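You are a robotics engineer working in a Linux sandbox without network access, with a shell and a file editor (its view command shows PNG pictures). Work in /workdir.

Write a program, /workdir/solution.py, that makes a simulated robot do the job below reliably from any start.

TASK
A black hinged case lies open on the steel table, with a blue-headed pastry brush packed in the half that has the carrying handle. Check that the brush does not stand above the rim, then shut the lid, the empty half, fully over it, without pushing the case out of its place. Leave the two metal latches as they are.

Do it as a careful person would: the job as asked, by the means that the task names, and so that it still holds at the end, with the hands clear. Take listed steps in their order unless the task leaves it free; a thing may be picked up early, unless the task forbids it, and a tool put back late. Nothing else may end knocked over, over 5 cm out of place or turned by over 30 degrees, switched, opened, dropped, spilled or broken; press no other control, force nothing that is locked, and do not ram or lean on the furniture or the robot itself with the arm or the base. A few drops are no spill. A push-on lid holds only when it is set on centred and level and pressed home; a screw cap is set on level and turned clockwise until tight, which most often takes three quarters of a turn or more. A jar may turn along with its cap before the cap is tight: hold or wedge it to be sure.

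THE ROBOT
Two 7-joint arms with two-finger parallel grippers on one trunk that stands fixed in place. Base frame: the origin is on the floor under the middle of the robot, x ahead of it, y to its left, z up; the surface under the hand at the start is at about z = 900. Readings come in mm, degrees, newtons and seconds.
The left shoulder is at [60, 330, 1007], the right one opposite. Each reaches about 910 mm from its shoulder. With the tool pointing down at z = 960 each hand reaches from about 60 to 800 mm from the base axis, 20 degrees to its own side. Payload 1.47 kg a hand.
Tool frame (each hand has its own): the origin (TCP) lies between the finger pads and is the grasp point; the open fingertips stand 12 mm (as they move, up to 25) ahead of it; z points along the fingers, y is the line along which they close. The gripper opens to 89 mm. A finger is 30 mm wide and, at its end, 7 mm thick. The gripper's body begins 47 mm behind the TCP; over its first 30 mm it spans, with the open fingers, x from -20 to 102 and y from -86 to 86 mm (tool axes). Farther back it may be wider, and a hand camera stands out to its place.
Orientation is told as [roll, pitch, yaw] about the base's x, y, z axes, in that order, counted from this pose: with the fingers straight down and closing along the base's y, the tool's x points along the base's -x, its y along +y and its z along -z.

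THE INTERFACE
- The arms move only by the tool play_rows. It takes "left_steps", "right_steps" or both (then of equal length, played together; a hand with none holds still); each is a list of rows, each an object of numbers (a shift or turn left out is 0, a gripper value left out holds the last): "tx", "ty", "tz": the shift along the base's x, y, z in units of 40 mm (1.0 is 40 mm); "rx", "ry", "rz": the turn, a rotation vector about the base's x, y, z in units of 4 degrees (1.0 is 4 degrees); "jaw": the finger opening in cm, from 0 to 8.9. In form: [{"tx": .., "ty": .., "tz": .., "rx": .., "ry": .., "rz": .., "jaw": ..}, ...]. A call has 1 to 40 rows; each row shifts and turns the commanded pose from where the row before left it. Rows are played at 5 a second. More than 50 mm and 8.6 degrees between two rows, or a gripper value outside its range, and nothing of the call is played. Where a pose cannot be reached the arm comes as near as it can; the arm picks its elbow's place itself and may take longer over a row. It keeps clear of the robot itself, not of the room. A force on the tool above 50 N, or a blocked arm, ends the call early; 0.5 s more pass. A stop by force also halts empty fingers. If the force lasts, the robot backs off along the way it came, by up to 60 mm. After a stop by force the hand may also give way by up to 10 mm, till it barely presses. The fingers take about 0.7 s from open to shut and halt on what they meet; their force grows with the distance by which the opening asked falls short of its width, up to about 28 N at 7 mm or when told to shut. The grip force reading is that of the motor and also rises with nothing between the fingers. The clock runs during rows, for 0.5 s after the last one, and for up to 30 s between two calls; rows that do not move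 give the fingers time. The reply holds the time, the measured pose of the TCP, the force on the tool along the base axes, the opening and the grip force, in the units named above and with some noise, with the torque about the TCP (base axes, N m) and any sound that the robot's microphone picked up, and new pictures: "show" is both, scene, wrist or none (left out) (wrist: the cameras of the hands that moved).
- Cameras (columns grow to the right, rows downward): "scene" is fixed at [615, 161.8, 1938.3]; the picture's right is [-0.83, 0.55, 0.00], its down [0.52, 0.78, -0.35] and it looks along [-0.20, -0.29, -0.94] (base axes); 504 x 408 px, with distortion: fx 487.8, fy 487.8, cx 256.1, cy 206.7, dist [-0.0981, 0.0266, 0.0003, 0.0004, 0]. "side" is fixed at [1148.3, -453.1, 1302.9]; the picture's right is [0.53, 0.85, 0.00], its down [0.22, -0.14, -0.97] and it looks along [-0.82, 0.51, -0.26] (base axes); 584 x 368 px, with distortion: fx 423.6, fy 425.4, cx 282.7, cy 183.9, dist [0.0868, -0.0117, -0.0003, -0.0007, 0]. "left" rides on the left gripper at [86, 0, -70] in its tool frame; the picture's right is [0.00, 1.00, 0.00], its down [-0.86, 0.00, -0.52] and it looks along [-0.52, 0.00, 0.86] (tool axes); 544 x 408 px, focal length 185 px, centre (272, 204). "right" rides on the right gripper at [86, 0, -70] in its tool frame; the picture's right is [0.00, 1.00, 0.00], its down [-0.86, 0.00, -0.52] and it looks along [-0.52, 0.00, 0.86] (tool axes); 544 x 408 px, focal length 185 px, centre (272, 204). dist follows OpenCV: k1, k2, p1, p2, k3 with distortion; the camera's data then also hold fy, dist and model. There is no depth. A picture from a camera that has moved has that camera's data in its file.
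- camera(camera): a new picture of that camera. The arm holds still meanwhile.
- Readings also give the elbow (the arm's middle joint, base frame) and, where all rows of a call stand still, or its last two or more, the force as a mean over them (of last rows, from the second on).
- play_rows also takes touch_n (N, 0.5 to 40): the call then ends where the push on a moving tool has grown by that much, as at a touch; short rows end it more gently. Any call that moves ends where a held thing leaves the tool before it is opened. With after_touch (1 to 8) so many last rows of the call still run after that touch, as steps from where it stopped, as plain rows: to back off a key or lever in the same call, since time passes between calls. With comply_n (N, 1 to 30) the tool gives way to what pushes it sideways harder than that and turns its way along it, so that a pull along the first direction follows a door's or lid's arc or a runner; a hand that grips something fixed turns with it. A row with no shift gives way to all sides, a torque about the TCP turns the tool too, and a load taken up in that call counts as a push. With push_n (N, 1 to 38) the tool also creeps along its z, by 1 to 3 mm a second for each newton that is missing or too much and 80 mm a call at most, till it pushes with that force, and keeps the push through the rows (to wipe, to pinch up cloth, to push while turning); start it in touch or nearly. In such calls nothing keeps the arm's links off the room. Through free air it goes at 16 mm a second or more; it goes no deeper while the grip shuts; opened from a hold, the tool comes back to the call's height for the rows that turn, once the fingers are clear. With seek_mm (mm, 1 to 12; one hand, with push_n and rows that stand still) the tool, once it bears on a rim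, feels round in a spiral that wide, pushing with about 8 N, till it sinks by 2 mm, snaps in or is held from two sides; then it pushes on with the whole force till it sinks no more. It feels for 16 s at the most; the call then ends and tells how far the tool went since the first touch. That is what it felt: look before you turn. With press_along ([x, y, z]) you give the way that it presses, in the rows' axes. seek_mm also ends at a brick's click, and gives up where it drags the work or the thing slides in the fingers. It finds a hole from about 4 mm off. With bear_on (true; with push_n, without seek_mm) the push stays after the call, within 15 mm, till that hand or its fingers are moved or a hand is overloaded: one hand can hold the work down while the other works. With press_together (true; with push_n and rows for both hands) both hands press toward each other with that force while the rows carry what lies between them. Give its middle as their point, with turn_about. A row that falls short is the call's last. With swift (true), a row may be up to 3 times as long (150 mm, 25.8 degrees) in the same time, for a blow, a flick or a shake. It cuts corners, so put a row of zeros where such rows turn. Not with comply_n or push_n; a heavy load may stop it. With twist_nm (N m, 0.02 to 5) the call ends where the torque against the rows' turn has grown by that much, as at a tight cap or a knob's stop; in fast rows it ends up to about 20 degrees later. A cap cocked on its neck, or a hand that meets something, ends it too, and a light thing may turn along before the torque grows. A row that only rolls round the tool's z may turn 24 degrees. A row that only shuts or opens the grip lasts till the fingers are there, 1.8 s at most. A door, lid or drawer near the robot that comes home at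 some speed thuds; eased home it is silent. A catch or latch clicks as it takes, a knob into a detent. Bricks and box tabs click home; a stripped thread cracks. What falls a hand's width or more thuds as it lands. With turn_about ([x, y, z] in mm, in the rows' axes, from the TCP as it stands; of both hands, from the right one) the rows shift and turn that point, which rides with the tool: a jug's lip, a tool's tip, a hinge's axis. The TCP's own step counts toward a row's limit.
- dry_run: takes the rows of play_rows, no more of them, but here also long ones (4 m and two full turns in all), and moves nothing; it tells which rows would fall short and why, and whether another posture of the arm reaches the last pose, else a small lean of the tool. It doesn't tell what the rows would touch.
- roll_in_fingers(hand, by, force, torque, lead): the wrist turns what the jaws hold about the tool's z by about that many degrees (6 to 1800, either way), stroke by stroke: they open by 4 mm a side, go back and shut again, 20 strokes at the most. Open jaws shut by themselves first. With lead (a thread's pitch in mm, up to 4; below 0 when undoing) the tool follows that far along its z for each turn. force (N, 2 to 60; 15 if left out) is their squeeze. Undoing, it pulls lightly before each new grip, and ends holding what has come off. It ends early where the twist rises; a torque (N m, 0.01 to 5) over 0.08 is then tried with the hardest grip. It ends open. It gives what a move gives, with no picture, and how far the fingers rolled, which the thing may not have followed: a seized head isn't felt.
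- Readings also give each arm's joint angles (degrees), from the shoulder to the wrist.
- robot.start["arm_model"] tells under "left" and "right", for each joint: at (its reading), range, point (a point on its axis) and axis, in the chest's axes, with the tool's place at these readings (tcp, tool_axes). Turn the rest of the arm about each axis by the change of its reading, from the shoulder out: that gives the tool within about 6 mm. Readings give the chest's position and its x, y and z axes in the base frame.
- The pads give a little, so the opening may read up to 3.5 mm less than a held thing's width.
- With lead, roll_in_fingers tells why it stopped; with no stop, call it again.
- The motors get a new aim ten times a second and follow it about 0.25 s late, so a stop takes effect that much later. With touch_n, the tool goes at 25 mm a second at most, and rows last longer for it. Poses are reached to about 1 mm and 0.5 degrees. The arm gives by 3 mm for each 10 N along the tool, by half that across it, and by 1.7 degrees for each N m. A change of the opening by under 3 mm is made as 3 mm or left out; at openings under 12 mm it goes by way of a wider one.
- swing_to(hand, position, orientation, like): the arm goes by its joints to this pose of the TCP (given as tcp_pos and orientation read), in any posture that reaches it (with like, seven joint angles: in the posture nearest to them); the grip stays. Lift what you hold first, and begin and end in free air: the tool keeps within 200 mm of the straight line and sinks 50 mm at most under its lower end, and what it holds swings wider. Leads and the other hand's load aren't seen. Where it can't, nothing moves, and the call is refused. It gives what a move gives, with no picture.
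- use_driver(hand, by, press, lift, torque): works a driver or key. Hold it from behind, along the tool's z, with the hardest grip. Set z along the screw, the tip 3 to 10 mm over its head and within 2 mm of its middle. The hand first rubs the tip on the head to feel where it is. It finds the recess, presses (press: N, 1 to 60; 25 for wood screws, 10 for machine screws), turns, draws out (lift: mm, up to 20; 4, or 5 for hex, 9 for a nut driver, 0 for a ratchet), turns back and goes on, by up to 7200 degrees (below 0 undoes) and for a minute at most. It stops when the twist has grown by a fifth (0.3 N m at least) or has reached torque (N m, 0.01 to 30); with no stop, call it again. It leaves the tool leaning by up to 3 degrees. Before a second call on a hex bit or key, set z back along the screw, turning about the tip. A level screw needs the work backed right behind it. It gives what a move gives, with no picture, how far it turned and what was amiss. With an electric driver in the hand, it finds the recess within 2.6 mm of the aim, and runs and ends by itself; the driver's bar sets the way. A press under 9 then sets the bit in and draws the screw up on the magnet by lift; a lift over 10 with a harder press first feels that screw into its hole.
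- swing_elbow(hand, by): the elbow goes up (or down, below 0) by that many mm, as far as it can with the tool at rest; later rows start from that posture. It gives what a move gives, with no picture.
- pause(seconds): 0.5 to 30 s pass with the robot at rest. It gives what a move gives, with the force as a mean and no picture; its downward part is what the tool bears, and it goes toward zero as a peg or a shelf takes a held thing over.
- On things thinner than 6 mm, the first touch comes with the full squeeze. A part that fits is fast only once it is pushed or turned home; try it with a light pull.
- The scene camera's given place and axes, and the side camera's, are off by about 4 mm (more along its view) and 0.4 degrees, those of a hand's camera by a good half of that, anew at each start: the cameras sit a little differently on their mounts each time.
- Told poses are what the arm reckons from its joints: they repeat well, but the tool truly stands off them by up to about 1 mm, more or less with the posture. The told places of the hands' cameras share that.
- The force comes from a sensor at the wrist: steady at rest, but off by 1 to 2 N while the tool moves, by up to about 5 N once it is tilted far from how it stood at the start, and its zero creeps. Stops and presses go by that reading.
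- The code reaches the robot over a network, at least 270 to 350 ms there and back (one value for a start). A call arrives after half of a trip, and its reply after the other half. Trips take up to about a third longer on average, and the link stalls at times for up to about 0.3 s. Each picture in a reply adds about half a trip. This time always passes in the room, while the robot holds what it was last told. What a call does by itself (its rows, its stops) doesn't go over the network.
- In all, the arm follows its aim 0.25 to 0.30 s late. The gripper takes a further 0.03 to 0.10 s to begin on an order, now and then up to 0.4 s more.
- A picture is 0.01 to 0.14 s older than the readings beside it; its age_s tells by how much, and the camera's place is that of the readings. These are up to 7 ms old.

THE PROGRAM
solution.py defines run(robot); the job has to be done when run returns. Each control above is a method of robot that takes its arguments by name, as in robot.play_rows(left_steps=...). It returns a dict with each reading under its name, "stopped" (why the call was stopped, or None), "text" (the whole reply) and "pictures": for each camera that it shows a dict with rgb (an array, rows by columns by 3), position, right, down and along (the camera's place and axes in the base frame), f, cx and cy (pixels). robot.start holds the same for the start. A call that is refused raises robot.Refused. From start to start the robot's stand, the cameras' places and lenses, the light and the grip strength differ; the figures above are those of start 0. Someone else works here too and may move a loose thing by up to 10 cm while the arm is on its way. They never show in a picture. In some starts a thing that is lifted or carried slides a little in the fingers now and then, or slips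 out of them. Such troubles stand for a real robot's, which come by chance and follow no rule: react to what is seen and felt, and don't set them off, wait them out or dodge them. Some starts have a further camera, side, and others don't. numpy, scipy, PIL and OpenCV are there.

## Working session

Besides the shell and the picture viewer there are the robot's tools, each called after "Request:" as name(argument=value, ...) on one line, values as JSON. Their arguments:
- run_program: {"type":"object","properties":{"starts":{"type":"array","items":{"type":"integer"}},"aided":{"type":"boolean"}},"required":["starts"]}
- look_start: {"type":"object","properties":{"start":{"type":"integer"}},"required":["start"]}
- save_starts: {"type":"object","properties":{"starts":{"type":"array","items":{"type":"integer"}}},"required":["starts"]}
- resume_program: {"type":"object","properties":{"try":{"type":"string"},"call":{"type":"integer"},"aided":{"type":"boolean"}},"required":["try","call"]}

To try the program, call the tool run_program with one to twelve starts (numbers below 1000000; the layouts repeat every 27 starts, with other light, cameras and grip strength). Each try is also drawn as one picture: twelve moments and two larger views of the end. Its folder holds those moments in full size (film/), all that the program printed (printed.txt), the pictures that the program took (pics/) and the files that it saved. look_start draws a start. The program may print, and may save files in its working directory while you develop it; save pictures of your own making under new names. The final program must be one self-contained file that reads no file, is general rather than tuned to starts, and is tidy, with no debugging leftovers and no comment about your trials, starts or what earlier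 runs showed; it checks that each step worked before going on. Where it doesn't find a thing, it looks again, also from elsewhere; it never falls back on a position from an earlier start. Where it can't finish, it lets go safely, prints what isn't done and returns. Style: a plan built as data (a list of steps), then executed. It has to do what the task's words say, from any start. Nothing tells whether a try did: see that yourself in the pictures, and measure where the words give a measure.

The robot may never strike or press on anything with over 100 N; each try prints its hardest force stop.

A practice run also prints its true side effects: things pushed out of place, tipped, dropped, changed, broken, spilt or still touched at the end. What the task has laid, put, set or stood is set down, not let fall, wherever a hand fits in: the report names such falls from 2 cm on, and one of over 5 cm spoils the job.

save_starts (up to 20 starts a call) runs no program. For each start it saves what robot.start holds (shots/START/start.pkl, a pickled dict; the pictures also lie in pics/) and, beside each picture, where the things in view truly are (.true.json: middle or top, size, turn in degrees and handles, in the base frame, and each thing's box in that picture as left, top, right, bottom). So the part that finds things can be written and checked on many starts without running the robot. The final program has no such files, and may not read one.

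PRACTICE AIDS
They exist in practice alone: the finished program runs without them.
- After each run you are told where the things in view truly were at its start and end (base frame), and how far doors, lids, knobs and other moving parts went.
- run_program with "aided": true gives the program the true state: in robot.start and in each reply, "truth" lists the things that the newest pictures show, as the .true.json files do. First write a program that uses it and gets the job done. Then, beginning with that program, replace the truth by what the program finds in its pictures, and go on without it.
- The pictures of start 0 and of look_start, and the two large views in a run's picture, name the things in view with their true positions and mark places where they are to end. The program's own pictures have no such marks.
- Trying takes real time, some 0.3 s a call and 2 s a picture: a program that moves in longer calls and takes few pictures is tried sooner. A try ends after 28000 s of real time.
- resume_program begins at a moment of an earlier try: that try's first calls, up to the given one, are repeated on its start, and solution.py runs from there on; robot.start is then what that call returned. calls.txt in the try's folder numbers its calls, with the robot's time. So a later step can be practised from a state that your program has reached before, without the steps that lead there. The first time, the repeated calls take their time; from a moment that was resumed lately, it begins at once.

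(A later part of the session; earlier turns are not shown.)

```bash
cd /workdir; mkdir -p dev; cat > dev/mont.py <<'E'
import sys,pickle,numpy as np,cv2
from PIL import Image
def mont(ims,cols,path,scale=1):
    h=max(i.shape[0] for i in ims); w=max(i.shape[1] for i in ims)
    rows=(len(ims)+cols-1)//cols
    o=np.zeros((rows*h,cols*w,3),np.uint8)
    for k,i in enumerate(ims):
        r,c=divmod(k,cols); o[r*h:r*h+i.shape[0],c*w:c*w+i.shape[1]]=i
    if scale!=1:o=cv2.resize(o,None,fx=scale,fy=scale,interpolation=cv2.INTER_AREA if scale<1 else cv2.INTER_CUBIC)
    Image.fromarray(o).save(path)
if __name__=='__main__':
    cam=sys.argv[1]; a,b=int(sys.argv[2]),int(sys.argv[3])
    ims=[]
    for s in range(a,b):
        d=pickle.load(open(f'shots/{s}/start.pkl','rb'))
        if cam in d['pictures']:
            im=d['pictures'][cam]['rgb'].copy(); cv2.putText(im,str(s),(5,25),0,0.9,(255,255,0),2); ims.append(im)
    mont(ims,4,f'dev/m_{cam}_{a}.png',0.9)
E
python3 dev/mont.py scene 0 12; python3 dev/mont.py scene 12 27; python3 dev/mont.py right 0 12;  python3 dev/mont.py side 0 12
python3 -c "
import pickle
for s in range(40):
    d=pickle.load(open(f'shots/{s}/start.pkl','rb'))
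    p=d['pictures']
    print(s,d['left_tcp_pos'],d['right_tcp_pos'],d['left_orientation'],d['chest position'],list(p),p['scene']['position'],p['scene']['f'],p['scene']['rgb'].shape,p['left']['f'],p['left']['rgb'].shape,p['left'].get('dist'))
"
```

```text
0 [307.7, 88.3, 1284.6] [279.6, -157.0, 1307.1] [0.0, -0.1, 0.0] [0.1, -0.0, 1007.1] ['scene', 'right', 'left', 'side'] [ 615.   161.8 1938.3] 487.8 (408, 504, 3) 185.1 (408, 544, 3) None
1 [294.5, 126.7, 1304.1] [342.6, -189.1, 1254.7] [0.0, 0.0, 0.1] [-0.1, -0.1, 1007.2] ['scene', 'right', 'left', 'side'] [ 742.4  -22.  1923. ] 353.6 (408, 504, 3) 185.1 (408, 544, 3) None
2 [364.6, 142.4, 1243.5] [298.0, -117.2, 1283.9] [0.1, 0.0, -0.4] [0.0, 0.1, 1007.0] ['scene', 'right', 'left', 'side'] [ 573.5  145.7 1958.5] 487.2 (408, 504, 3) 185.1 (408, 544, 3) None
3 [375.2, 111.3, 1213.4] [267.9, -174.9, 1313.7] [0.1, 0.1, -0.1] [-0.0, -0.1, 1007.1] ['scene', 'right', 'left', 'side'] [ 765.1  -76.9 1913.9] 353.2 (408, 504, 3) 185.1 (408, 544, 3) None
4 [352.0, 170.2, 1213.7] [282.6, -150.7, 1298.0] [0.0, 0.1, -0.1] [-0.1, 0.1, 1007.1] ['scene', 'right', 'left', 'side'] [ 548.   -11.9 1973.7] 385.9 (408, 504, 3) 185.1 (408, 544, 3) None
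5 [280.3, 154.8, 1314.0] [305.7, -95.9, 1274.3] [0.1, 0.1, -0.1] [0.0, -0.1, 1007.2] ['scene', 'right', 'left', 'side'] [ 594.8 -121.5 1951.2] 479.5 (408, 504, 3) 185.1 (408, 544, 3) None
6 [375.1, 110.9, 1214.9] [262.8, -183.2, 1326.6] [-0.1, -0.1, 0.0] [-0.1, 0.1, 1006.9] ['scene', 'right', 'left', 'side'] [ 699.   -41.1 1939.2] 352.2 (408, 504, 3) 185.1 (408, 544, 3) None
7 [353.7, 169.1, 1214.1] [283.0, -150.7, 1300.1] [0.0, 0.0, 0.0] [-0.0, 0.1, 1007.1] ['scene', 'right', 'left', 'side'] [ 696.5   86.4 2300.2] 496.9 (408, 504, 3) 185.1 (408, 544, 3) None
8 [339.1, 195.5, 1214.3] [372.5, -120.6, 1214.2] [0.0, 0.0, 0.0] [0.0, -0.0, 1006.9] ['scene', 'right', 'left', 'side'] [ 541.3  227.7 1951.6] 457.6 (408, 504, 3) 185.1 (408, 544, 3) None
9 [316.1, 56.6, 1261.1] [264.5, -179.8, 1320.3] [0.1, -0.1, 0.1] [-0.1, 0.1, 1007.1] ['scene', 'right', 'left', 'side'] [ 634.6  -39.6 1955.7] 360.2 (408, 504, 3) 185.1 (408, 544, 3) None
10 [354.5, 166.2, 1266.9] [294.6, -125.3, 1275.9] [0.4, 0.0, -0.4] [-0.1, 0.0, 1007.0] ['scene', 'right', 'left', 'side'] [ 747.3  -70.8 1918. ] 355.0 (408, 504, 3) 185.1 (408, 544, 3) None
11 [336.5, 201.1, 1239.8] [293.4, -128.5, 1301.6] [-0.1, -0.1, 0.0] [0.0, -0.1, 1007.0] ['scene', 'right', 'left', 'side'] [ 645.9 -145.7 1933.2] 476.4 (408, 504, 3) 185.1 (408, 544, 3) None
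12 [364.1, 143.5, 1243.5] [363.8, -144.8, 1214.2] [0.0, 0.0, 0.0] [0.1, -0.0, 1007.1] ['scene', 'right', 'left', 'side'] [ 844.5  147.2 2249.1] 496.9 (408, 504, 3) 185.1 (408, 544, 3) None
13 [278.3, 157.8, 1303.3] [379.8, -98.2, 1213.7] [0.1, -0.1, 0.0] [0.0, -0.0, 1007.0] ['scene', 'right', 'left', 'side'] [ 580.1  -17.9 1966.5] 369.8 (408, 504, 3) 185.1 (408, 544, 3) None
14 [297.6, 117.7, 1280.3] [297.2, -119.2, 1294.4] [0.1, 0.1, 0.0] [-0.2, 0.2, 1007.1] ['scene', 'right', 'left', 'side'] [ 740.3  -91.8 1918.8] 353.2 (408, 504, 3) 185.1 (408, 544, 3) None
15 [355.0, 165.2, 1263.2] [369.3, -130.5, 1214.4] [-0.1, 0.0, 0.0] [-0.1, 0.0, 1007.2] ['scene', 'right', 'left', 'side'] [ 761.4  -77.1 1909.6] 377.5 (408, 504, 3) 185.1 (408, 544, 3) None
16 [359.7, 156.3, 1255.0] [281.4, -153.6, 1278.6] [-0.2, 0.0, 0.4] [-0.1, -0.0, 1007.1] ['scene', 'right', 'left', 'side'] [ 571.2  224.8 1939.4] 459.2 (408, 504, 3) 185.1 (408, 544, 3) None
17 [286.4, 142.6, 1281.5] [374.7, -113.0, 1213.3] [0.1, 0.0, 0.0] [-0.2, -0.1, 1006.9] ['scene', 'right', 'left', 'side'] [ 653.5  224.  1924.7] 474.5 (408, 504, 3) 185.1 (408, 544, 3) None
18 [307.7, 89.0, 1287.1] [275.5, -163.1, 1287.6] [0.0, 0.0, 0.0] [0.2, -0.0, 1007.0] ['scene', 'right', 'left', 'side'] [ 583.7   44.8 1963.6] 389.9 (408, 504, 3) 185.1 (408, 544, 3) None
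19 [286.8, 142.3, 1290.0] [377.1, -104.7, 1238.0] [0.0, 0.0, 0.1] [0.1, 0.0, 1007.0] ['scene', 'right', 'left', 'side'] [ 666.8  -95.5 1940.2] 412.3 (408, 504, 3) 185.1 (408, 544, 3) None
20 [370.6, 126.1, 1214.2] [357.6, -160.7, 1240.9] [0.0, 0.0, 0.0] [0.2, -0.0, 1007.2] ['scene', 'right', 'left', 'side'] [ 649.8   22.  1951.9] 364.7 (408, 504, 3) 185.1 (408, 544, 3) None
21 [282.0, 152.6, 1313.6] [354.7, -165.7, 1262.1] [0.0, 0.0, 0.0] [0.2, -0.2, 1007.0] ['scene', 'right', 'left', 'side'] [ 703.6  108.  1930.3] 349.9 (408, 504, 3) 185.1 (408, 544, 3) None
22 [289.3, 138.1, 1294.0] [356.9, -160.4, 1246.3] [0.0, 0.0, 0.0] [0.1, 0.0, 1007.1] ['scene', 'right', 'left', 'side'] [ 366.1 -128.9 1968.7] 475.6 (408, 504, 3) 185.1 (408, 544, 3) None
23 [365.0, 142.6, 1214.4] [371.5, -123.4, 1214.1] [0.0, 0.0, 0.0] [0.1, -0.1, 1007.1] ['scene', 'right', 'left', 'side'] [ 697.6 -127.9 1927.5] 425.5 (408, 504, 3) 185.1 (408, 544, 3) None
24 [297.2, 119.0, 1298.3] [365.5, -142.4, 1253.5] [0.0, 0.1, -0.1] [-0.1, -0.1, 1006.9] ['scene', 'right', 'left', 'side'] [ 590.   -25.5 1966.2] 361.6 (408, 504, 3) 185.1 (408, 544, 3) None
25 [363.6, 144.1, 1214.0] [357.5, -160.6, 1214.5] [0.0, 0.0, 0.0] [-0.1, -0.2, 1007.0] ['scene', 'right', 'left', 'side'] [ 246.7  162.8 1941.6] 462.2 (408, 504, 3) 185.1 (408, 544, 3) None
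26 [297.1, 118.6, 1300.2] [297.5, -120.2, 1268.0] [0.0, 0.0, 0.0] [0.1, -0.1, 1007.1] ['scene', 'right', 'left', 'side'] [ 669.6   30.4 1948. ] 350.6 (408, 504, 3) 185.1 (408, 544, 3) None
27 [301.8, 108.7, 1271.1] [290.5, -135.1, 1301.5] [0.0, -0.1, 0.1] [0.0, 0.1, 1007.2] ['scene', 'right', 'left', 'side'] [ 556.8   -2.9 1974.8] 403.7 (408, 504, 3) 185.1 (408, 544, 3) None
28 [307.4, 89.8, 1257.8] [280.4, -155.4, 1314.5] [0.2, 0.0, 0.1] [0.1, 0.0, 1006.9] ['scene', 'right', 'left', 'side'] [ 635.1  123.9 1941.5] 438.5 (408, 504, 3) 185.1 (408, 544, 3) None
29 [346.4, 182.6, 1250.5] [295.7, -122.9, 1309.8] [0.0, 0.0, 0.0] [0.1, -0.0, 1007.1] ['scene', 'right', 'left', 'side'] [ 676.7   18.2 1941. ] 349.8 (408, 504, 3) 185.1 (408, 544, 3) None
30 [373.0, 118.0, 1242.6] [334.6, -204.1, 1214.2] [0.0, 0.0, 0.0] [-0.1, -0.0, 1006.9] ['scene', 'right', 'left', 'side'] [ 463.6 -187.  1967.1] 428.6 (408, 504, 3) 185.1 (408, 544, 3) None
31 [370.8, 126.6, 1213.9] [358.2, -157.1, 1214.3] [0.0, 0.0, 0.0] [0.1, 0.1, 1006.9] ['scene', 'right', 'left', 'side'] [ 669.3  -56.9 1946.5] 361.4 (408, 504, 3) 185.1 (408, 544, 3) None
32 [297.1, 118.8, 1260.7] [305.5, -95.8, 1268.3] [0.2, 0.1, 0.0] [-0.1, -0.0, 1006.8] ['scene', 'right', 'left', 'side'] [ 623.2  -94.9 1952.8] 437.7 (408, 504, 3) 185.1 (408, 544, 3) None
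33 [314.5, 60.5, 1280.5] [322.7, -222.1, 1237.9] [0.0, 0.0, 0.0] [-0.1, -0.0, 1007.1] ['scene', 'right', 'left', 'side'] [ 704.4 -279.2 1910.9] 445.9 (408, 504, 3) 185.1 (408, 544, 3) None
34 [372.4, 120.9, 1213.9] [368.3, -131.1, 1214.2] [0.0, 0.0, 0.0] [-0.0, 0.0, 1007.1] ['scene', 'right', 'left', 'side'] [ 353.5  -59.7 1974.3] 400.9 (408, 504, 3) 185.1 (408, 544, 3) None
35 [359.8, 154.7, 1214.0] [303.6, -102.4, 1299.4] [0.0, 0.0, 0.0] [-0.1, 0.0, 1006.8] ['scene', 'right', 'left', 'side'] [ 793.4  226.5 2257.8] 496.9 (408, 504, 3) 185.1 (408, 544, 3) None
36 [308.1, 88.9, 1261.7] [273.0, -168.1, 1285.9] [-0.1, -0.1, 0.0] [-0.1, -0.0, 1007.0] ['scene', 'right', 'left', 'side'] [ 727.1  -83.3 1928.1] 352.1 (408, 504, 3) 185.1 (408, 544, 3) None
37 [356.7, 161.1, 1252.9] [338.6, -196.8, 1214.1] [0.0, 0.0, 0.0] [0.3, 0.1, 1007.1] ['scene', 'right', 'left', 'side'] [ 702.8  -95.6 1933.3] 370.3 (408, 504, 3) 185.1 (408, 544, 3) None
38 [337.5, 197.3, 1214.3] [307.9, -88.8, 1245.8] [0.1, 0.0, 0.1] [0.0, -0.1, 1007.0] ['scene', 'right', 'left', 'side'] [ 639.3  281.2 1924. ] 496.9 (408, 504, 3) 185.1 (408, 544, 3) None
39 [360.4, 153.5, 1260.0] [278.6, -157.5, 1315.7] [0.0, 0.0, 0.0] [-0.1, 0.2, 1007.0] ['scene', 'right', 'left', 'side'] [ 857.5  131.3 2246.1] 496.9 (408, 504, 3) 185.1 (408, 544, 3) None
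```

View /workdir/dev/m_scene_0.png

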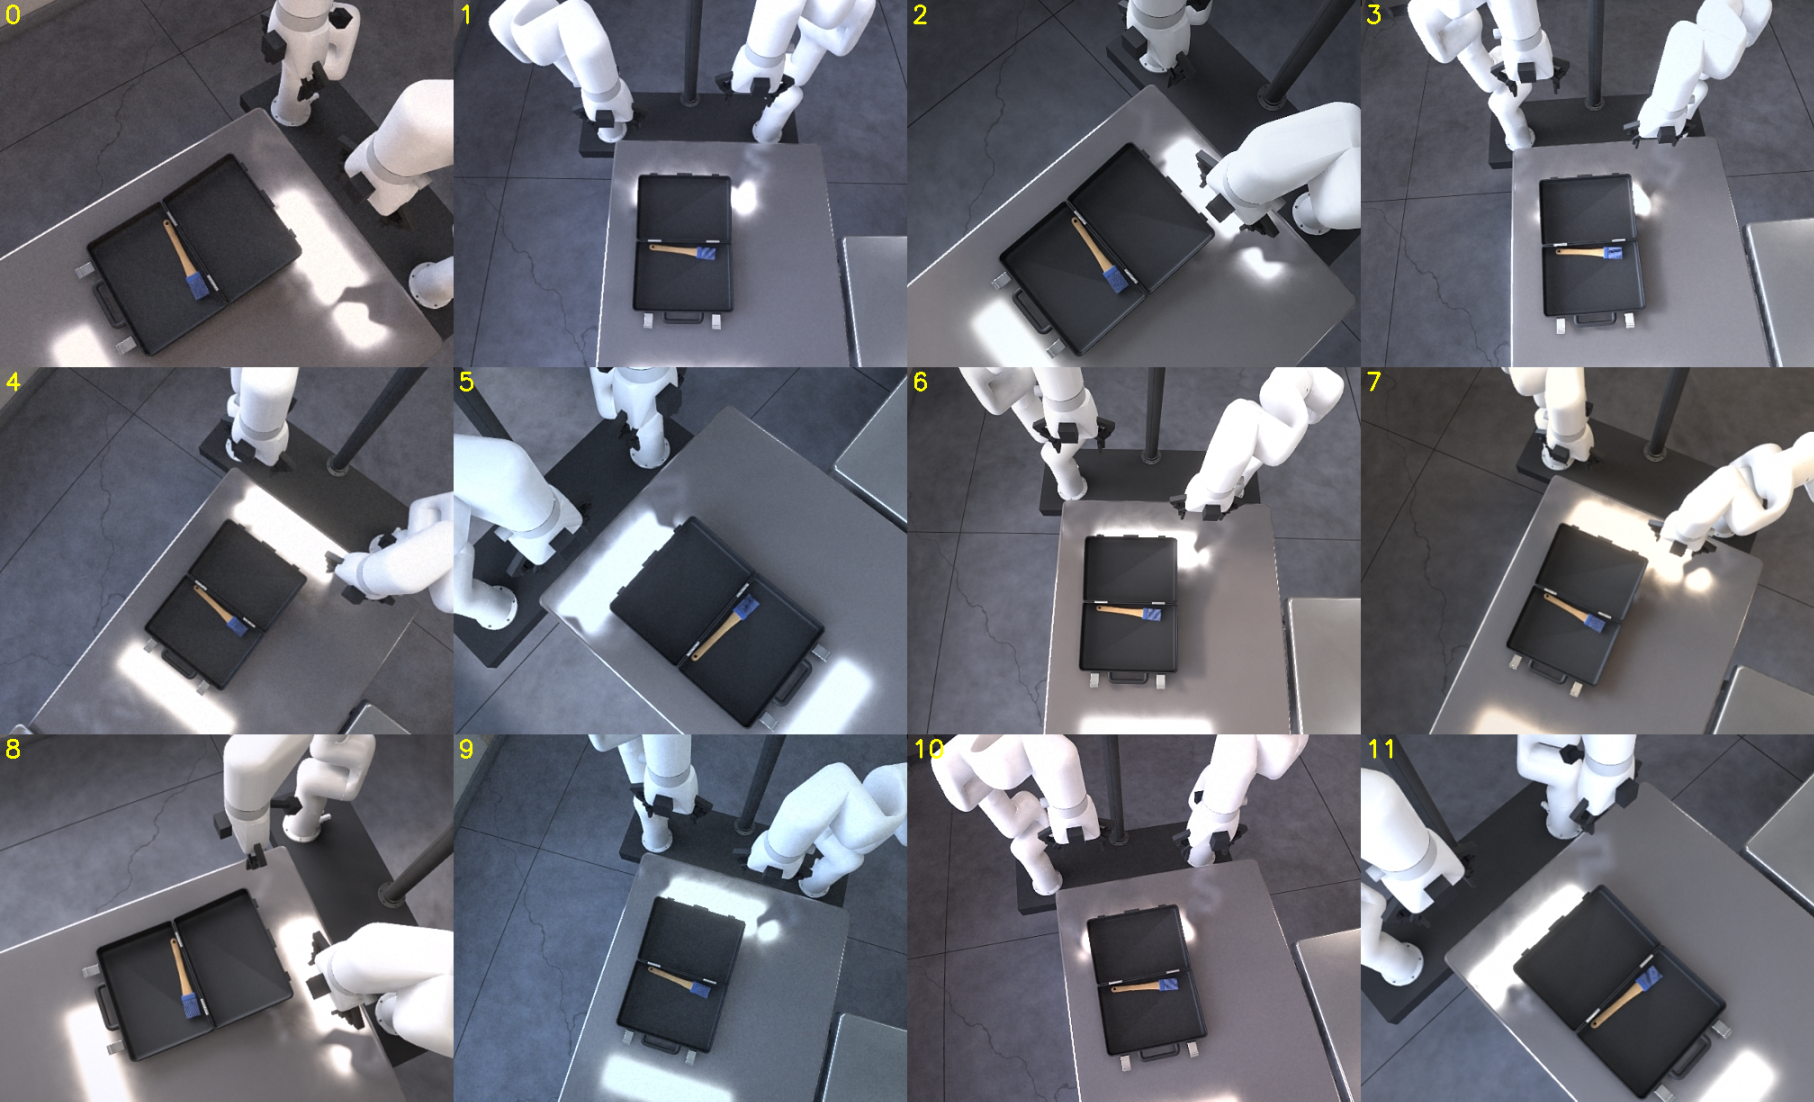

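View /workdir/dev/m_scene_12.png

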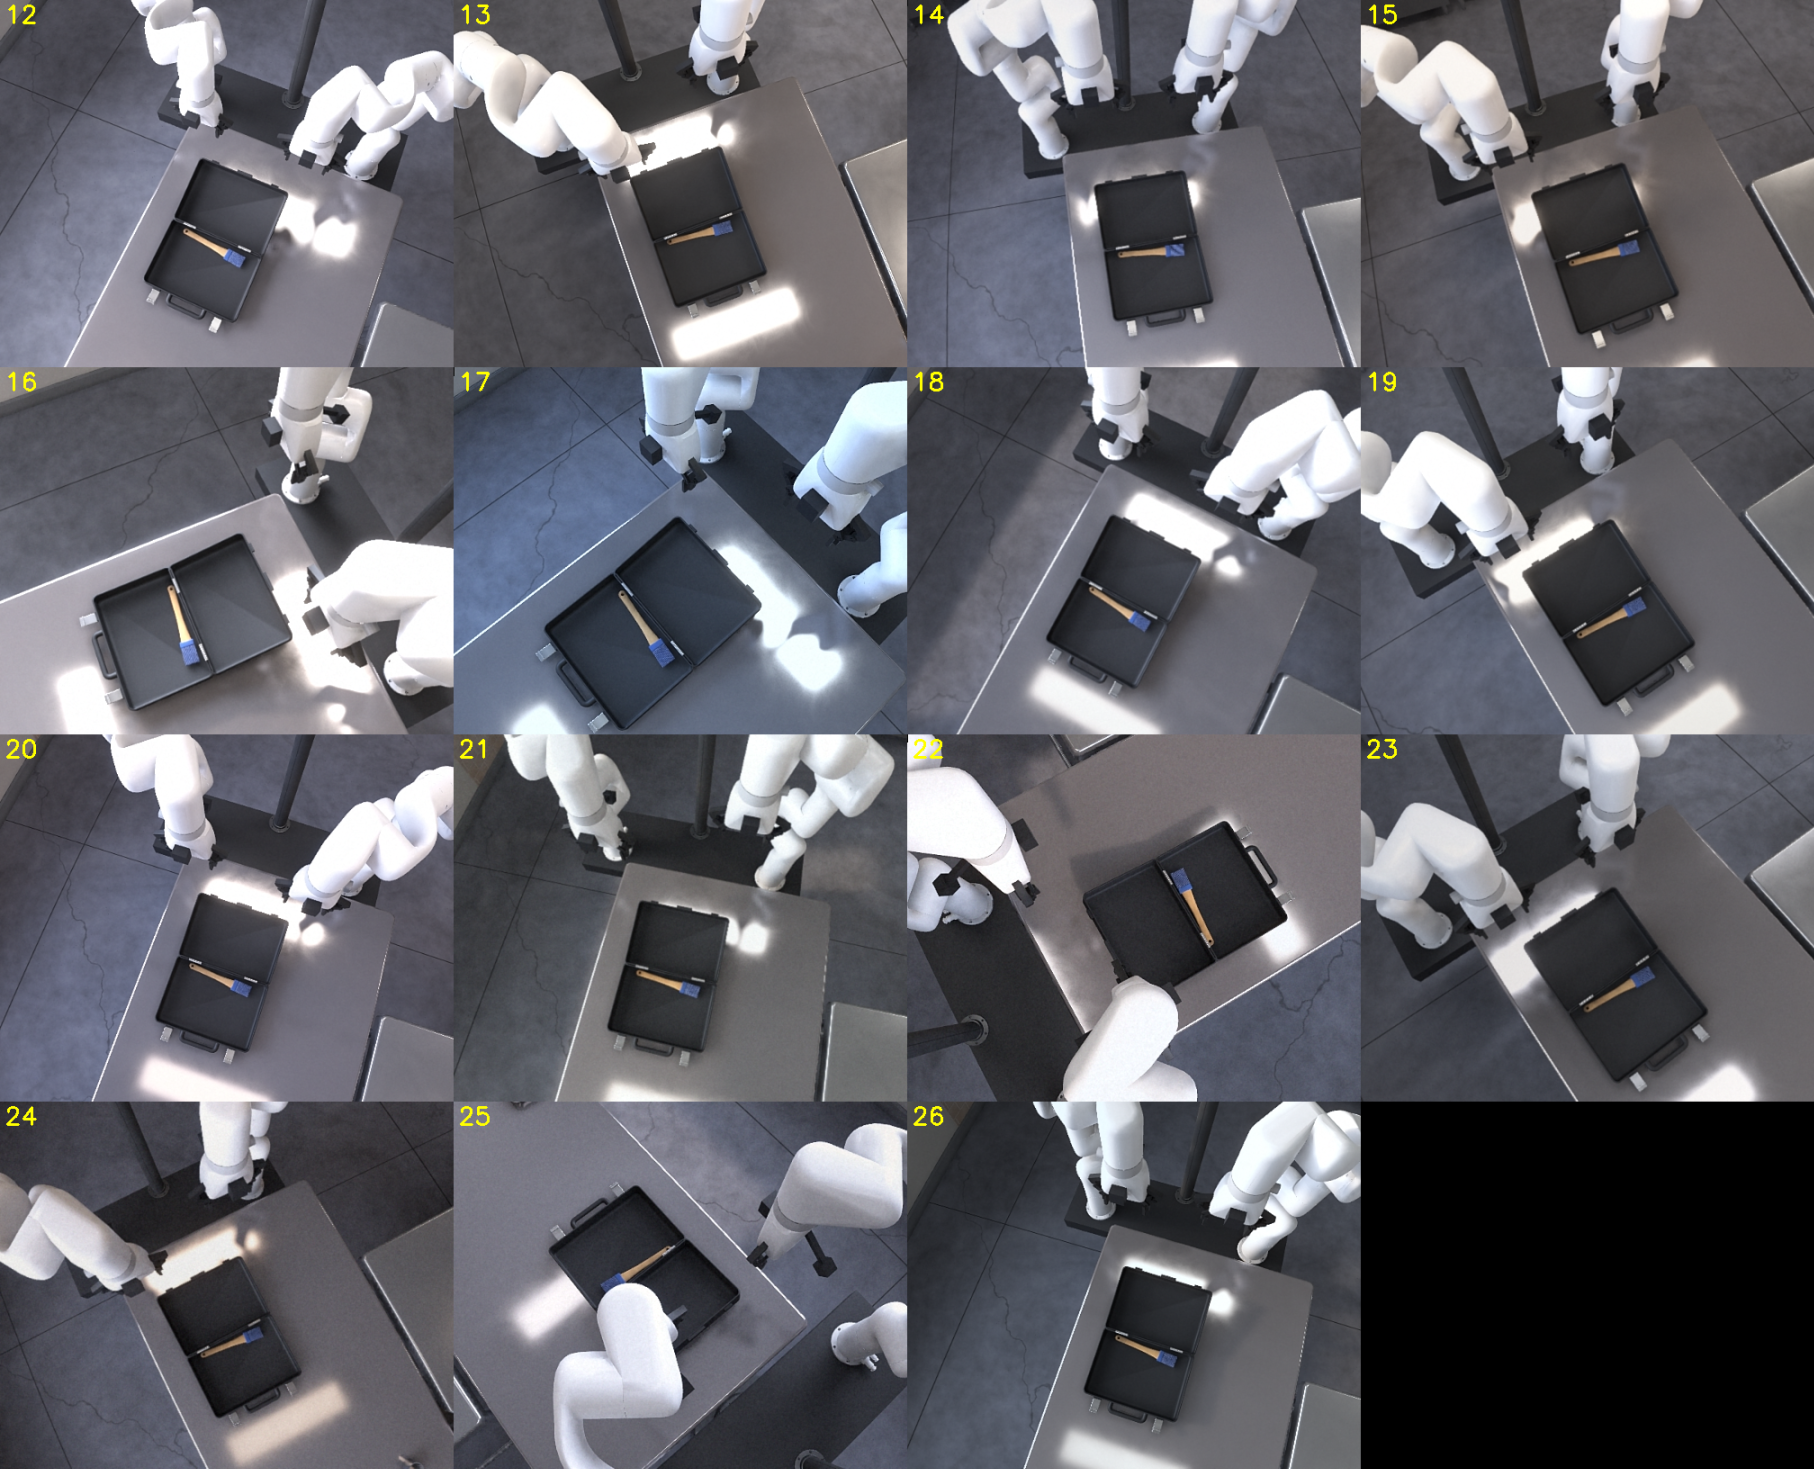

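View /workdir/dev/m_right_0.png

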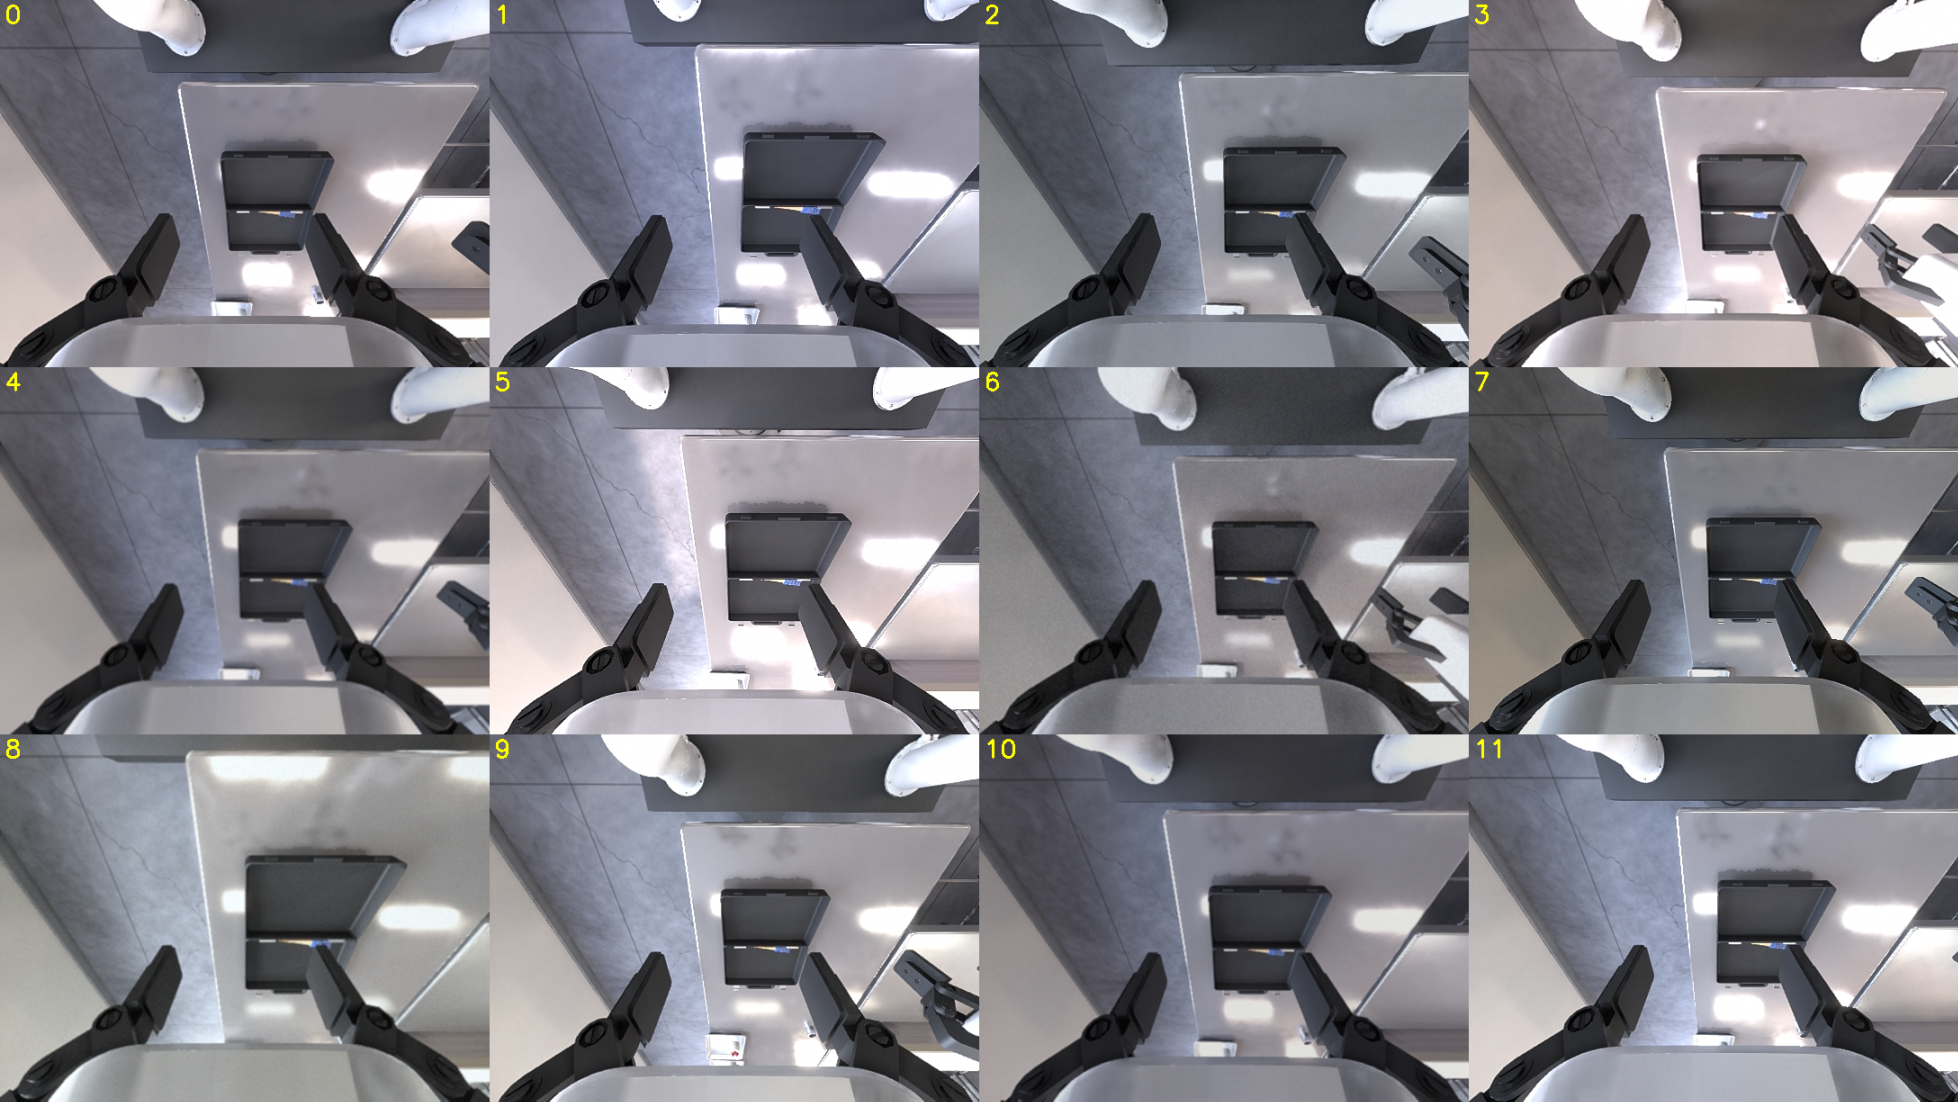

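View /workdir/dev/m_side_0.png

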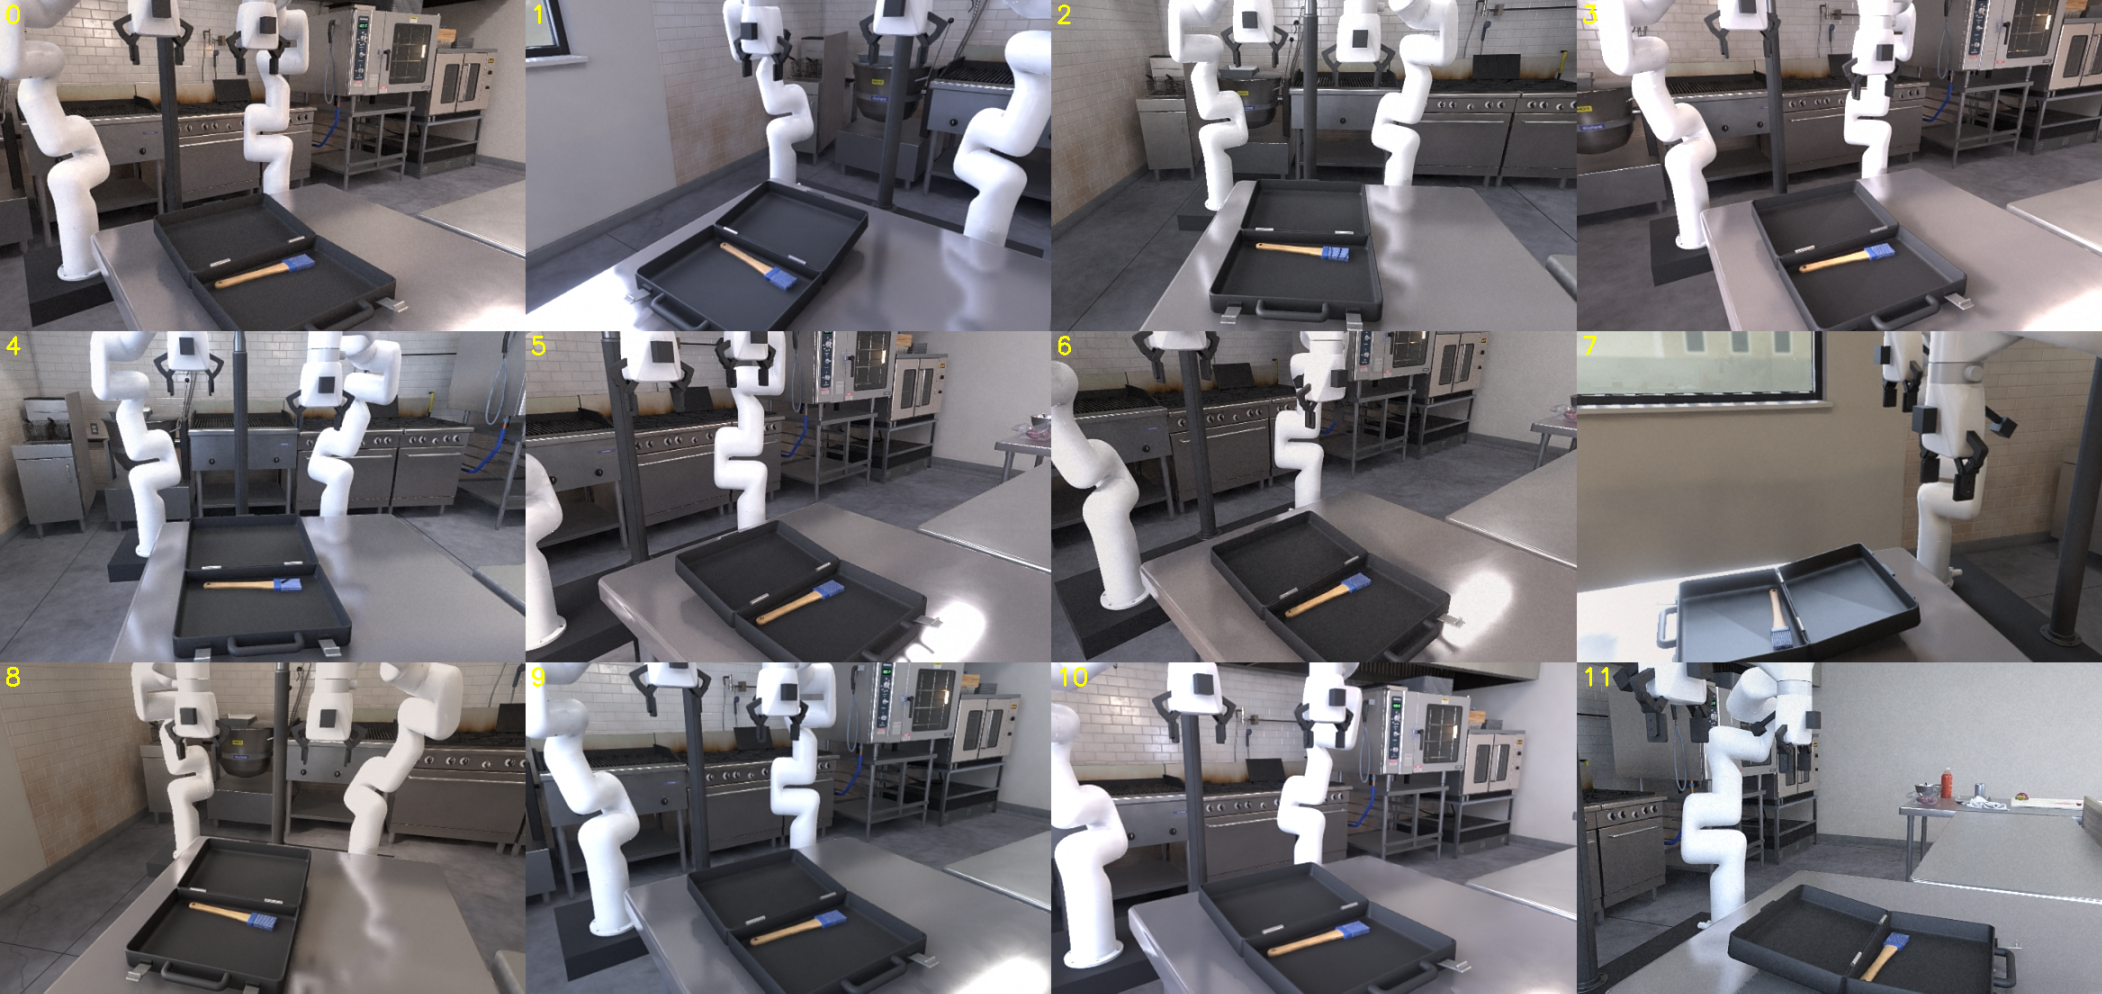

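```bash
cd /workdir; cat > dev/lib.py <<'E'
import numpy as np, pickle
from scipy.spatial.transform import Rotation as Rot
R0=np.diag([-1.,1,-1])
def Rof(o): return Rot.from_euler('xyz',o,degrees=True).as_matrix()@R0
def Oof(R): return Rot.from_matrix(R@R0).as_euler('xyz',degrees=True)
def axes(z,y):
    z=np.array(z,float);z/=np.linalg.norm(z);y=np.array(y,float);y-=z*(y@z);y/=np.linalg.norm(y)
    return np.column_stack([np.cross(y,z),y,z])
class Bot:
    def __init__(s,robot):
        s.r=robot;s.last=robot.start;s.log=[]
        s.cmd={h:s.pose(h) for h in('left','right')}
    def pose(s,h): return np.array(s.last[h+'_tcp_pos'],float),Rof(s.last[h+'_orientation'])
    def rows(s,h,path,jaw=None):
        p,R=s.cmd[h];out=[]
        for q,Q in path:
            d=(q-p)/40;w=Rot.from_matrix(Q@R.T).as_rotvec(degrees=True)/4
            r=dict(tx=d[0],ty=d[1],tz=d[2],rx=w[0],ry=w[1],rz=w[2]);r={k:float(v) for k,v in r.items()}
            if jaw is not None:r['jaw']=jaw/10
            out.append(r);p,R=q,Q
        return out
    def line(s,h,q,Q=None,mm=35,deg=7,n=None):
        p,R=s.cmd[h];q=np.array(q,float);Q=R if Q is None else Q
        w=Rot.from_matrix(Q@R.T).as_rotvec()
        n=n or int(max(1,np.ceil(np.linalg.norm(q-p)/mm),np.ceil(np.degrees(np.linalg.norm(w))/deg)))
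        return [(p+(q-p)*k/n,Rot.from_rotvec(w*k/n).as_matrix()@R) for k in range(1,n+1)]
    def play(s,paths,jaw=None,tag='',**kw):
        n=max(len(p) for p in paths.values())
        paths={h:p+[p[-1]]*(n-len(p)) for h,p in paths.items()}
        for i in range(0,n,40):
            a={h+'_steps':s.rows(h,p[i:i+40],jaw) for h,p in paths.items()}
            s.last=s.r.play_rows(**a,**kw)
            for h,p in paths.items():
                s.cmd[h]=p[i:i+40][-1] if not s.last['stopped'] else s.pose(h)
            s.log.append((tag,{k:v for k,v in s.last.items()}))
            s.say(tag,paths)
            if s.last['stopped']:break
        return s.last
    def say(s,tag,hs):
        L=s.last
        for h in hs: print(tag,h,'t',L['t'],L[h+'_tcp_pos'],L[h+'_orientation'],'err',np.round(s.pose(h)[0]-s.cmd[h][0],1),'F',L[h+'_force'],'T',L[h+'_torque'],'o',L[h+'_opening'],L[h+'_grip_force'],'J',L[h+'_joint angles'],L['stopped'] or '',[l for l in L['text'].split('\n') if 'sound' in l or 'heard' in l],[(t['now']) for t in L.get('truth',[]) if isinstance(t,dict) and 'now' in t][:1])
    def go(s,h,q,Q=None,jaw=None,tag='',mm=35,deg=7,**kw): return s.play({h:s.line(h,q,Q,mm,deg)},jaw,tag,**kw)
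    def save(s): pickle.dump(s.log,open('log.pkl','wb'))
E
cat dev/lib.py > solution.py; cat >> solution.py <<'E'
def run(robot):
    b=Bot(robot)
    print(robot.start.get('truth'))
    b.go('right',[280,-380,1300],tag='park')
    b.go('left',[520,-20,1180],Rof([0,0,0]),tag='above',show='both')
    print(b.last['text'])
    b.go('left',[330,-20,1060],Rof([0,0,0]),tag='front',show='wrist')
    b.go('left',[230,-20,1020],Rof([0,-20,0]),tag='front2',show='wrist')
    b.go('left',[400,100,1150],Rof([0,0,0]),tag='up')
    b.go('left',[450,200,1030],Rof([0,0,-90]),tag='side',show='wrist')
    b.go('left',[450,230,980],axes([0,-1,-1.2],[1,0,0]),tag='side2',show='wrist')
    b.go('left',[580,230,980],axes([0,-1,-1.2],[1,0,0]),tag='side3',show='wrist')
    b.go('left',[700,230,1000],axes([0,-1,-1.2],[1,0,0]),tag='side4',show='both')
    b.go('left',[620,200,1150],Rof([0,0,0]),tag='up')
    b.go('left',[680,0,1080],Rof([0,10,0]),tag='above2',show='both')
    b.save()
E
```

```text
(no output)
```

Request:
run_program(starts=[1], aided=true)

```text
start 1: the program ran to its end; ended at 26 s after 11 calls; force stops 0; side effects: none; picture: runs/003_start1/film.png
truly, at the start (base frame, mm): thermometer case lid middle [456.0, -20.0, 929.0], turned to 170.0 degrees (shut 0.0, open 170.0)
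truly, at the end (base frame, mm): thermometer case lid middle [456.0, -20.0, 929.0], turned to 170.0 degrees (shut 0.0, open 170.0); front case latch middle [800.0, 80.0, 927.0], turned to 80.0 degrees (shut 0.0, open 80.0); pastry brush middle [589.0, -22.0, 909.0], turned 84.0 degrees; thermometer case middle [685.0, -20.0, 923.0], turned 0.0 degrees; rear case latch middle [800.0, -120.0, 927.0], turned to 80.0 degrees (shut 0.0, open 80.0)
truly, parts that move: thermometer case lid turns from 0 (shut) to 170 (open) degrees: 170 at the start, 170 to 170 on the way, 170 at the end; front case latch turns from 0 (shut) to 80 (open) degrees: 80 at the start, 80 to 80 on the way, 80 at the end; rear case latch turns from 0 (shut) to 80 (open) degrees: 80 at the start, 80 to 80 on the way, 80 at the end
.1]
right_torque: [0.02, 0.0, 0.0]
right_opening: 88.8
right_grip_force: 0.0
right_joint angles: [66.7, -40.5, -27.4, 81.2, -24.3, 133.3, -152.2]
right_elbow: [20.9, -482.0, 1260.0]
left joints allow a turn about the tool's z of: [30.0, -320.0]
chest position: [-0.0, -0.2, 1007.2]
chest axes: [[1.0, -0.0001, -0.0001], [0.0001, 1.0, 0.0], [0.0001, 0.0, 1.0]]
front left t 7.9 [320.9, -14.0, 1063.6] [0.0, 0.0, 0.0] err [-9.1  6.   3.6] F [-0.2, -0.1, 0.0] T [0.02, -0.04, 0.0] o 88.8 0.1 J [43.2, -9.4, 8.8, 111.0, 1.4, 78.3, -128.3]  [] [170.0]
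front2 left t 10.0 [221.7, -13.7, 1024.1] [0.1, -20.0, -0.1] err [-8.3  6.3  4.1] F [0.0, -0.6, 0.4] T [0.06, 0.01, 0.03] o 88.8 0.0 J [49.9, -26.3, 21.7, 134.4, -10.4, 63.7, -105.9]  [] [170.0]
up left t 12.8 [391.0, 105.9, 1153.9] [0.0, 0.0, -0.1] err [-9.   5.9  3.9] F [-0.3, 0.0, -0.2] T [0.0, -0.05, 0.0] o 88.8 0.1 J [42.3, -13.0, -6.8, 99.7, -1.6, 93.2, -144.6]  [] [170.0]
side left t 16.5 [436.3, 194.1, 1046.8] [0.0, -0.9, -81.1] err [0. 0. 0.] F [-0.1, -0.1, -0.3] T [0.02, -0.03, 0.0] o 88.8 0.2 J [155.9, -102.3, -30.3, 110.4, -79.3, 148.9, -175.7] stopped in row 13 (left hand): the arm was blocked; the commanded pose is now the measured one [] [170.0]
side2 left t 17.8 [435.9, 196.1, 1049.0] [0.3, -1.2, -81.1] err [0. 0. 0.] F [-0.2, -0.1, -0.2] T [0.01, -0.04, 0.0] o 88.8 0.0 J [156.7, -102.8, -29.0, 110.5, -79.8, 150.0, -175.6] stopped in row 2 (left hand): the arm was blocked; the commanded pose is now the measured one [] [170.0]
side3 left t 19.2 [437.7, 197.7, 1051.5] [0.5, -1.6, -81.0] err [0. 0. 0.] F [-0.1, -0.2, -0.2] T [0.03, -0.02, 0.0] o 88.8 0.1 J [158.0, -103.3, -27.4, 110.2, -81.0, 151.4, -175.7] stopped in row 2 (left hand): the arm was blocked; the commanded pose is now the measured one [] [170.0]
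side4 left t 20.7 [437.9, 198.5, 1052.9] [0.8, -1.7, -81.1] err [0. 0. 0.] F [-0.2, 0.2, -0.2] T [-0.03, -0.03, 0.01] o 88.8 0.1 J [159.0, -103.7, -26.3, 110.3, -81.7, 152.5, -175.7] stopped in row 2 (left hand): the arm was blocked (forearm on something outside); the commanded pose is now the measured one [] [170.0]
up left t 24.6 [619.6, 199.9, 1150.0] [0.1, 0.1, 0.3] err [-0.4 -0.1  0. ] F [0.0, 0.4, -0.5] T [-0.05, 0.0, 0.0] o 88.8 0.0 J [170.0, -64.9, -48.4, 42.7, -102.9, 136.1, -142.9]  [] [170.0]
above2 left t 25.9 [627.1, 176.6, 1141.4] [0.3, 1.2, 0.3] err [-52.9 176.6  61.4] F [-0.3, -0.3, -0.6] T [0.04, -0.06, -0.01] o 88.8 0.1 J [175.4, -58.8, -65.5, 31.9, -91.5, 130.0, -145.8]  [] [170.0]
```

```bash
cd /workdir/runs/003_start1; ls . pics; head -c 2500 printed.txt; cat calls.txt | cut -c1-200
```

```text
.:
calls.txt
film
film.png
log.pkl
pics
printed.txt
solution.py

pics:
000_left.json
000_left.png
000_right.json
000_right.png
000_scene.json
000_scene.png
000_side.json
000_side.png
002_left.json
002_left.png
002_scene.json
002_scene.png
003_left.json
003_left.png
004_left.json
004_left.png
007_left.json
007_left.png
009_left.json
009_left.png
010_left.json
010_left.png
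011_left.json
011_left.png
011_scene.json
011_scene.png
013_left.json
013_left.png
013_scene.json
013_scene.png
[{'name': 'thermometer case lid', 'centre': [456.0, -20.0, 929.0], 'handles': [[350.0, -20.0, 976.0]], 'moves': 'turns', 'axis': [0.0, -1.0, 0.0], 'pivot': [565.0, -20.0, 943.0], 'now': 170.0, 'shut_open': [0.0, 170.0]}]
park right t 2.0 [280.0, -380.1, 1299.5] [0.1, 0.0, 0.2] err [ 0.  -0.1 -0.5] F [0.0, 0.1, 0.3] T [0.0, 0.01, 0.0] o 88.8 0.0 J [66.6, -40.7, -27.4, 81.3, -24.2, 133.2, -152.2]  [] [170.0]
above left t 4.8 [511.2, -14.1, 1183.9] [0.0, 0.0, 0.1] err [-8.8  5.9  3.9] F [0.1, 0.1, -0.3] T [-0.02, 0.0, -0.01] o 88.8 0.1 J [37.0, 39.9, 1.5, 21.3, -1.0, 118.7, -142.4]  [] [170.0]
t: 4.8
left_tcp_pos: [511.2, -14.1, 1183.9]
left_orientation: [0.0, 0.0, 0.1]
left_force: [0.1, 0.1, -0.3]
left_torque: [-0.02, 0.0, -0.01]
left_opening: 88.8
left_grip_force: 0.1
left_joint angles: [37.0, 39.9, 1.5, 21.3, -1.0, 118.7, -142.4]
left_elbow: [242.0, 192.2, 1198.1]
left hand out of reach, approached as far as the arm can: row 9 (row 9: the arm is stretched; short by 11.0 mm and 0.0 degrees)
right_tcp_pos: [280.4, -380.1, 1299.8]
right_orientation: [0.0, 0.0, 0.1]
right_force: [0.1, -0.1, 0.1]
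right_torque: [0.02, 0.0, 0.0]
right_opening: 88.8
right_grip_force: 0.0
right_joint angles: [66.7, -40.5, -27.4, 81.2, -24.3, 133.3, -152.2]
right_elbow: [20.9, -482.0, 1260.0]
left joints allow a turn about the tool's z of: [30.0, -320.0]
chest position: [-0.0, -0.2, 1007.2]
chest axes: [[1.0, -0.0001, -0.0001], [0.0001, 1.0, 0.0], [0.0001, 0.0, 1.0]]
front left t 7.9 [320.9, -14.0, 1063.6] [0.0, 0.0, 0.0] err [-9.1  6.   3.6] F [-0.2, -0.1, 0.0] T [0.02, -0.04, 0.0] o 88.8 0.1 J [43.2, -9.4, 8.8, 111.0, 1.4, 78.3, -128.3]  [] [170.0]
front2 left t 10.0 [221.7, -13.7, 1024.1] [0.1, -20.0, -0.1] err [-8.3  6.3  4.1] F [0.0, -0.6, 0.4] T [0.06, 0.01, 0.03] o 88.8 0.0 J [49.9, -26.3, 21.7, 134.4, -10.4, 63.7, -105.9]  [] [170.0]
up left t 12.8 [391.0, 105.9, 1153.9] [0.0, 0.0, -0.1] err [-9.   5.9  3.9] F [-0.3, 0.0, -0.2] T [0.0, -0.05, 0.0] o 88.8 0.1 J [42.3, -13.0, -6.8, 99.7, -1.6, 93.2, -144.6]  [] [170.0]
side left t 16.5 [436.3, 194.1, 1046.8] [0.0, -0.9, -81.1] err [0. 0. 0.] F [-0.1, -0.1, -0.3] T [0.02, -0.03, 0.0] o 88.8 0.2 J [155.9, -102.3, -30.3, 110.4, -79.3, 148.9, -175.7] stopped in row 13 (left hand): the arm was blocked; the commanded pose is now the measured one [] [170.0]
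side2 left t 17.8 [435.9, 196.1, 1049.0] [0.3, -1.2, -81.1] err [0. 0. 0.] F [-0.2, -0.1, -0.2] T [0.01, -0.04, 0.0] o 88.8 0.0 J [156.7, -102.8, -29.0, 110.5, -79.8, 150.0, -175.1 2.0 s play_rows
2 4.8 s play_rows
3 7.9 s play_rows
4 10.0 s play_rows
5 12.8 s play_rows
6 16.5 s play_rows
7 17.8 s play_rows
8 19.2 s play_rows
9 20.7 s play_rows
10 24.6 s play_rows
11 25.9 s play_rows
```

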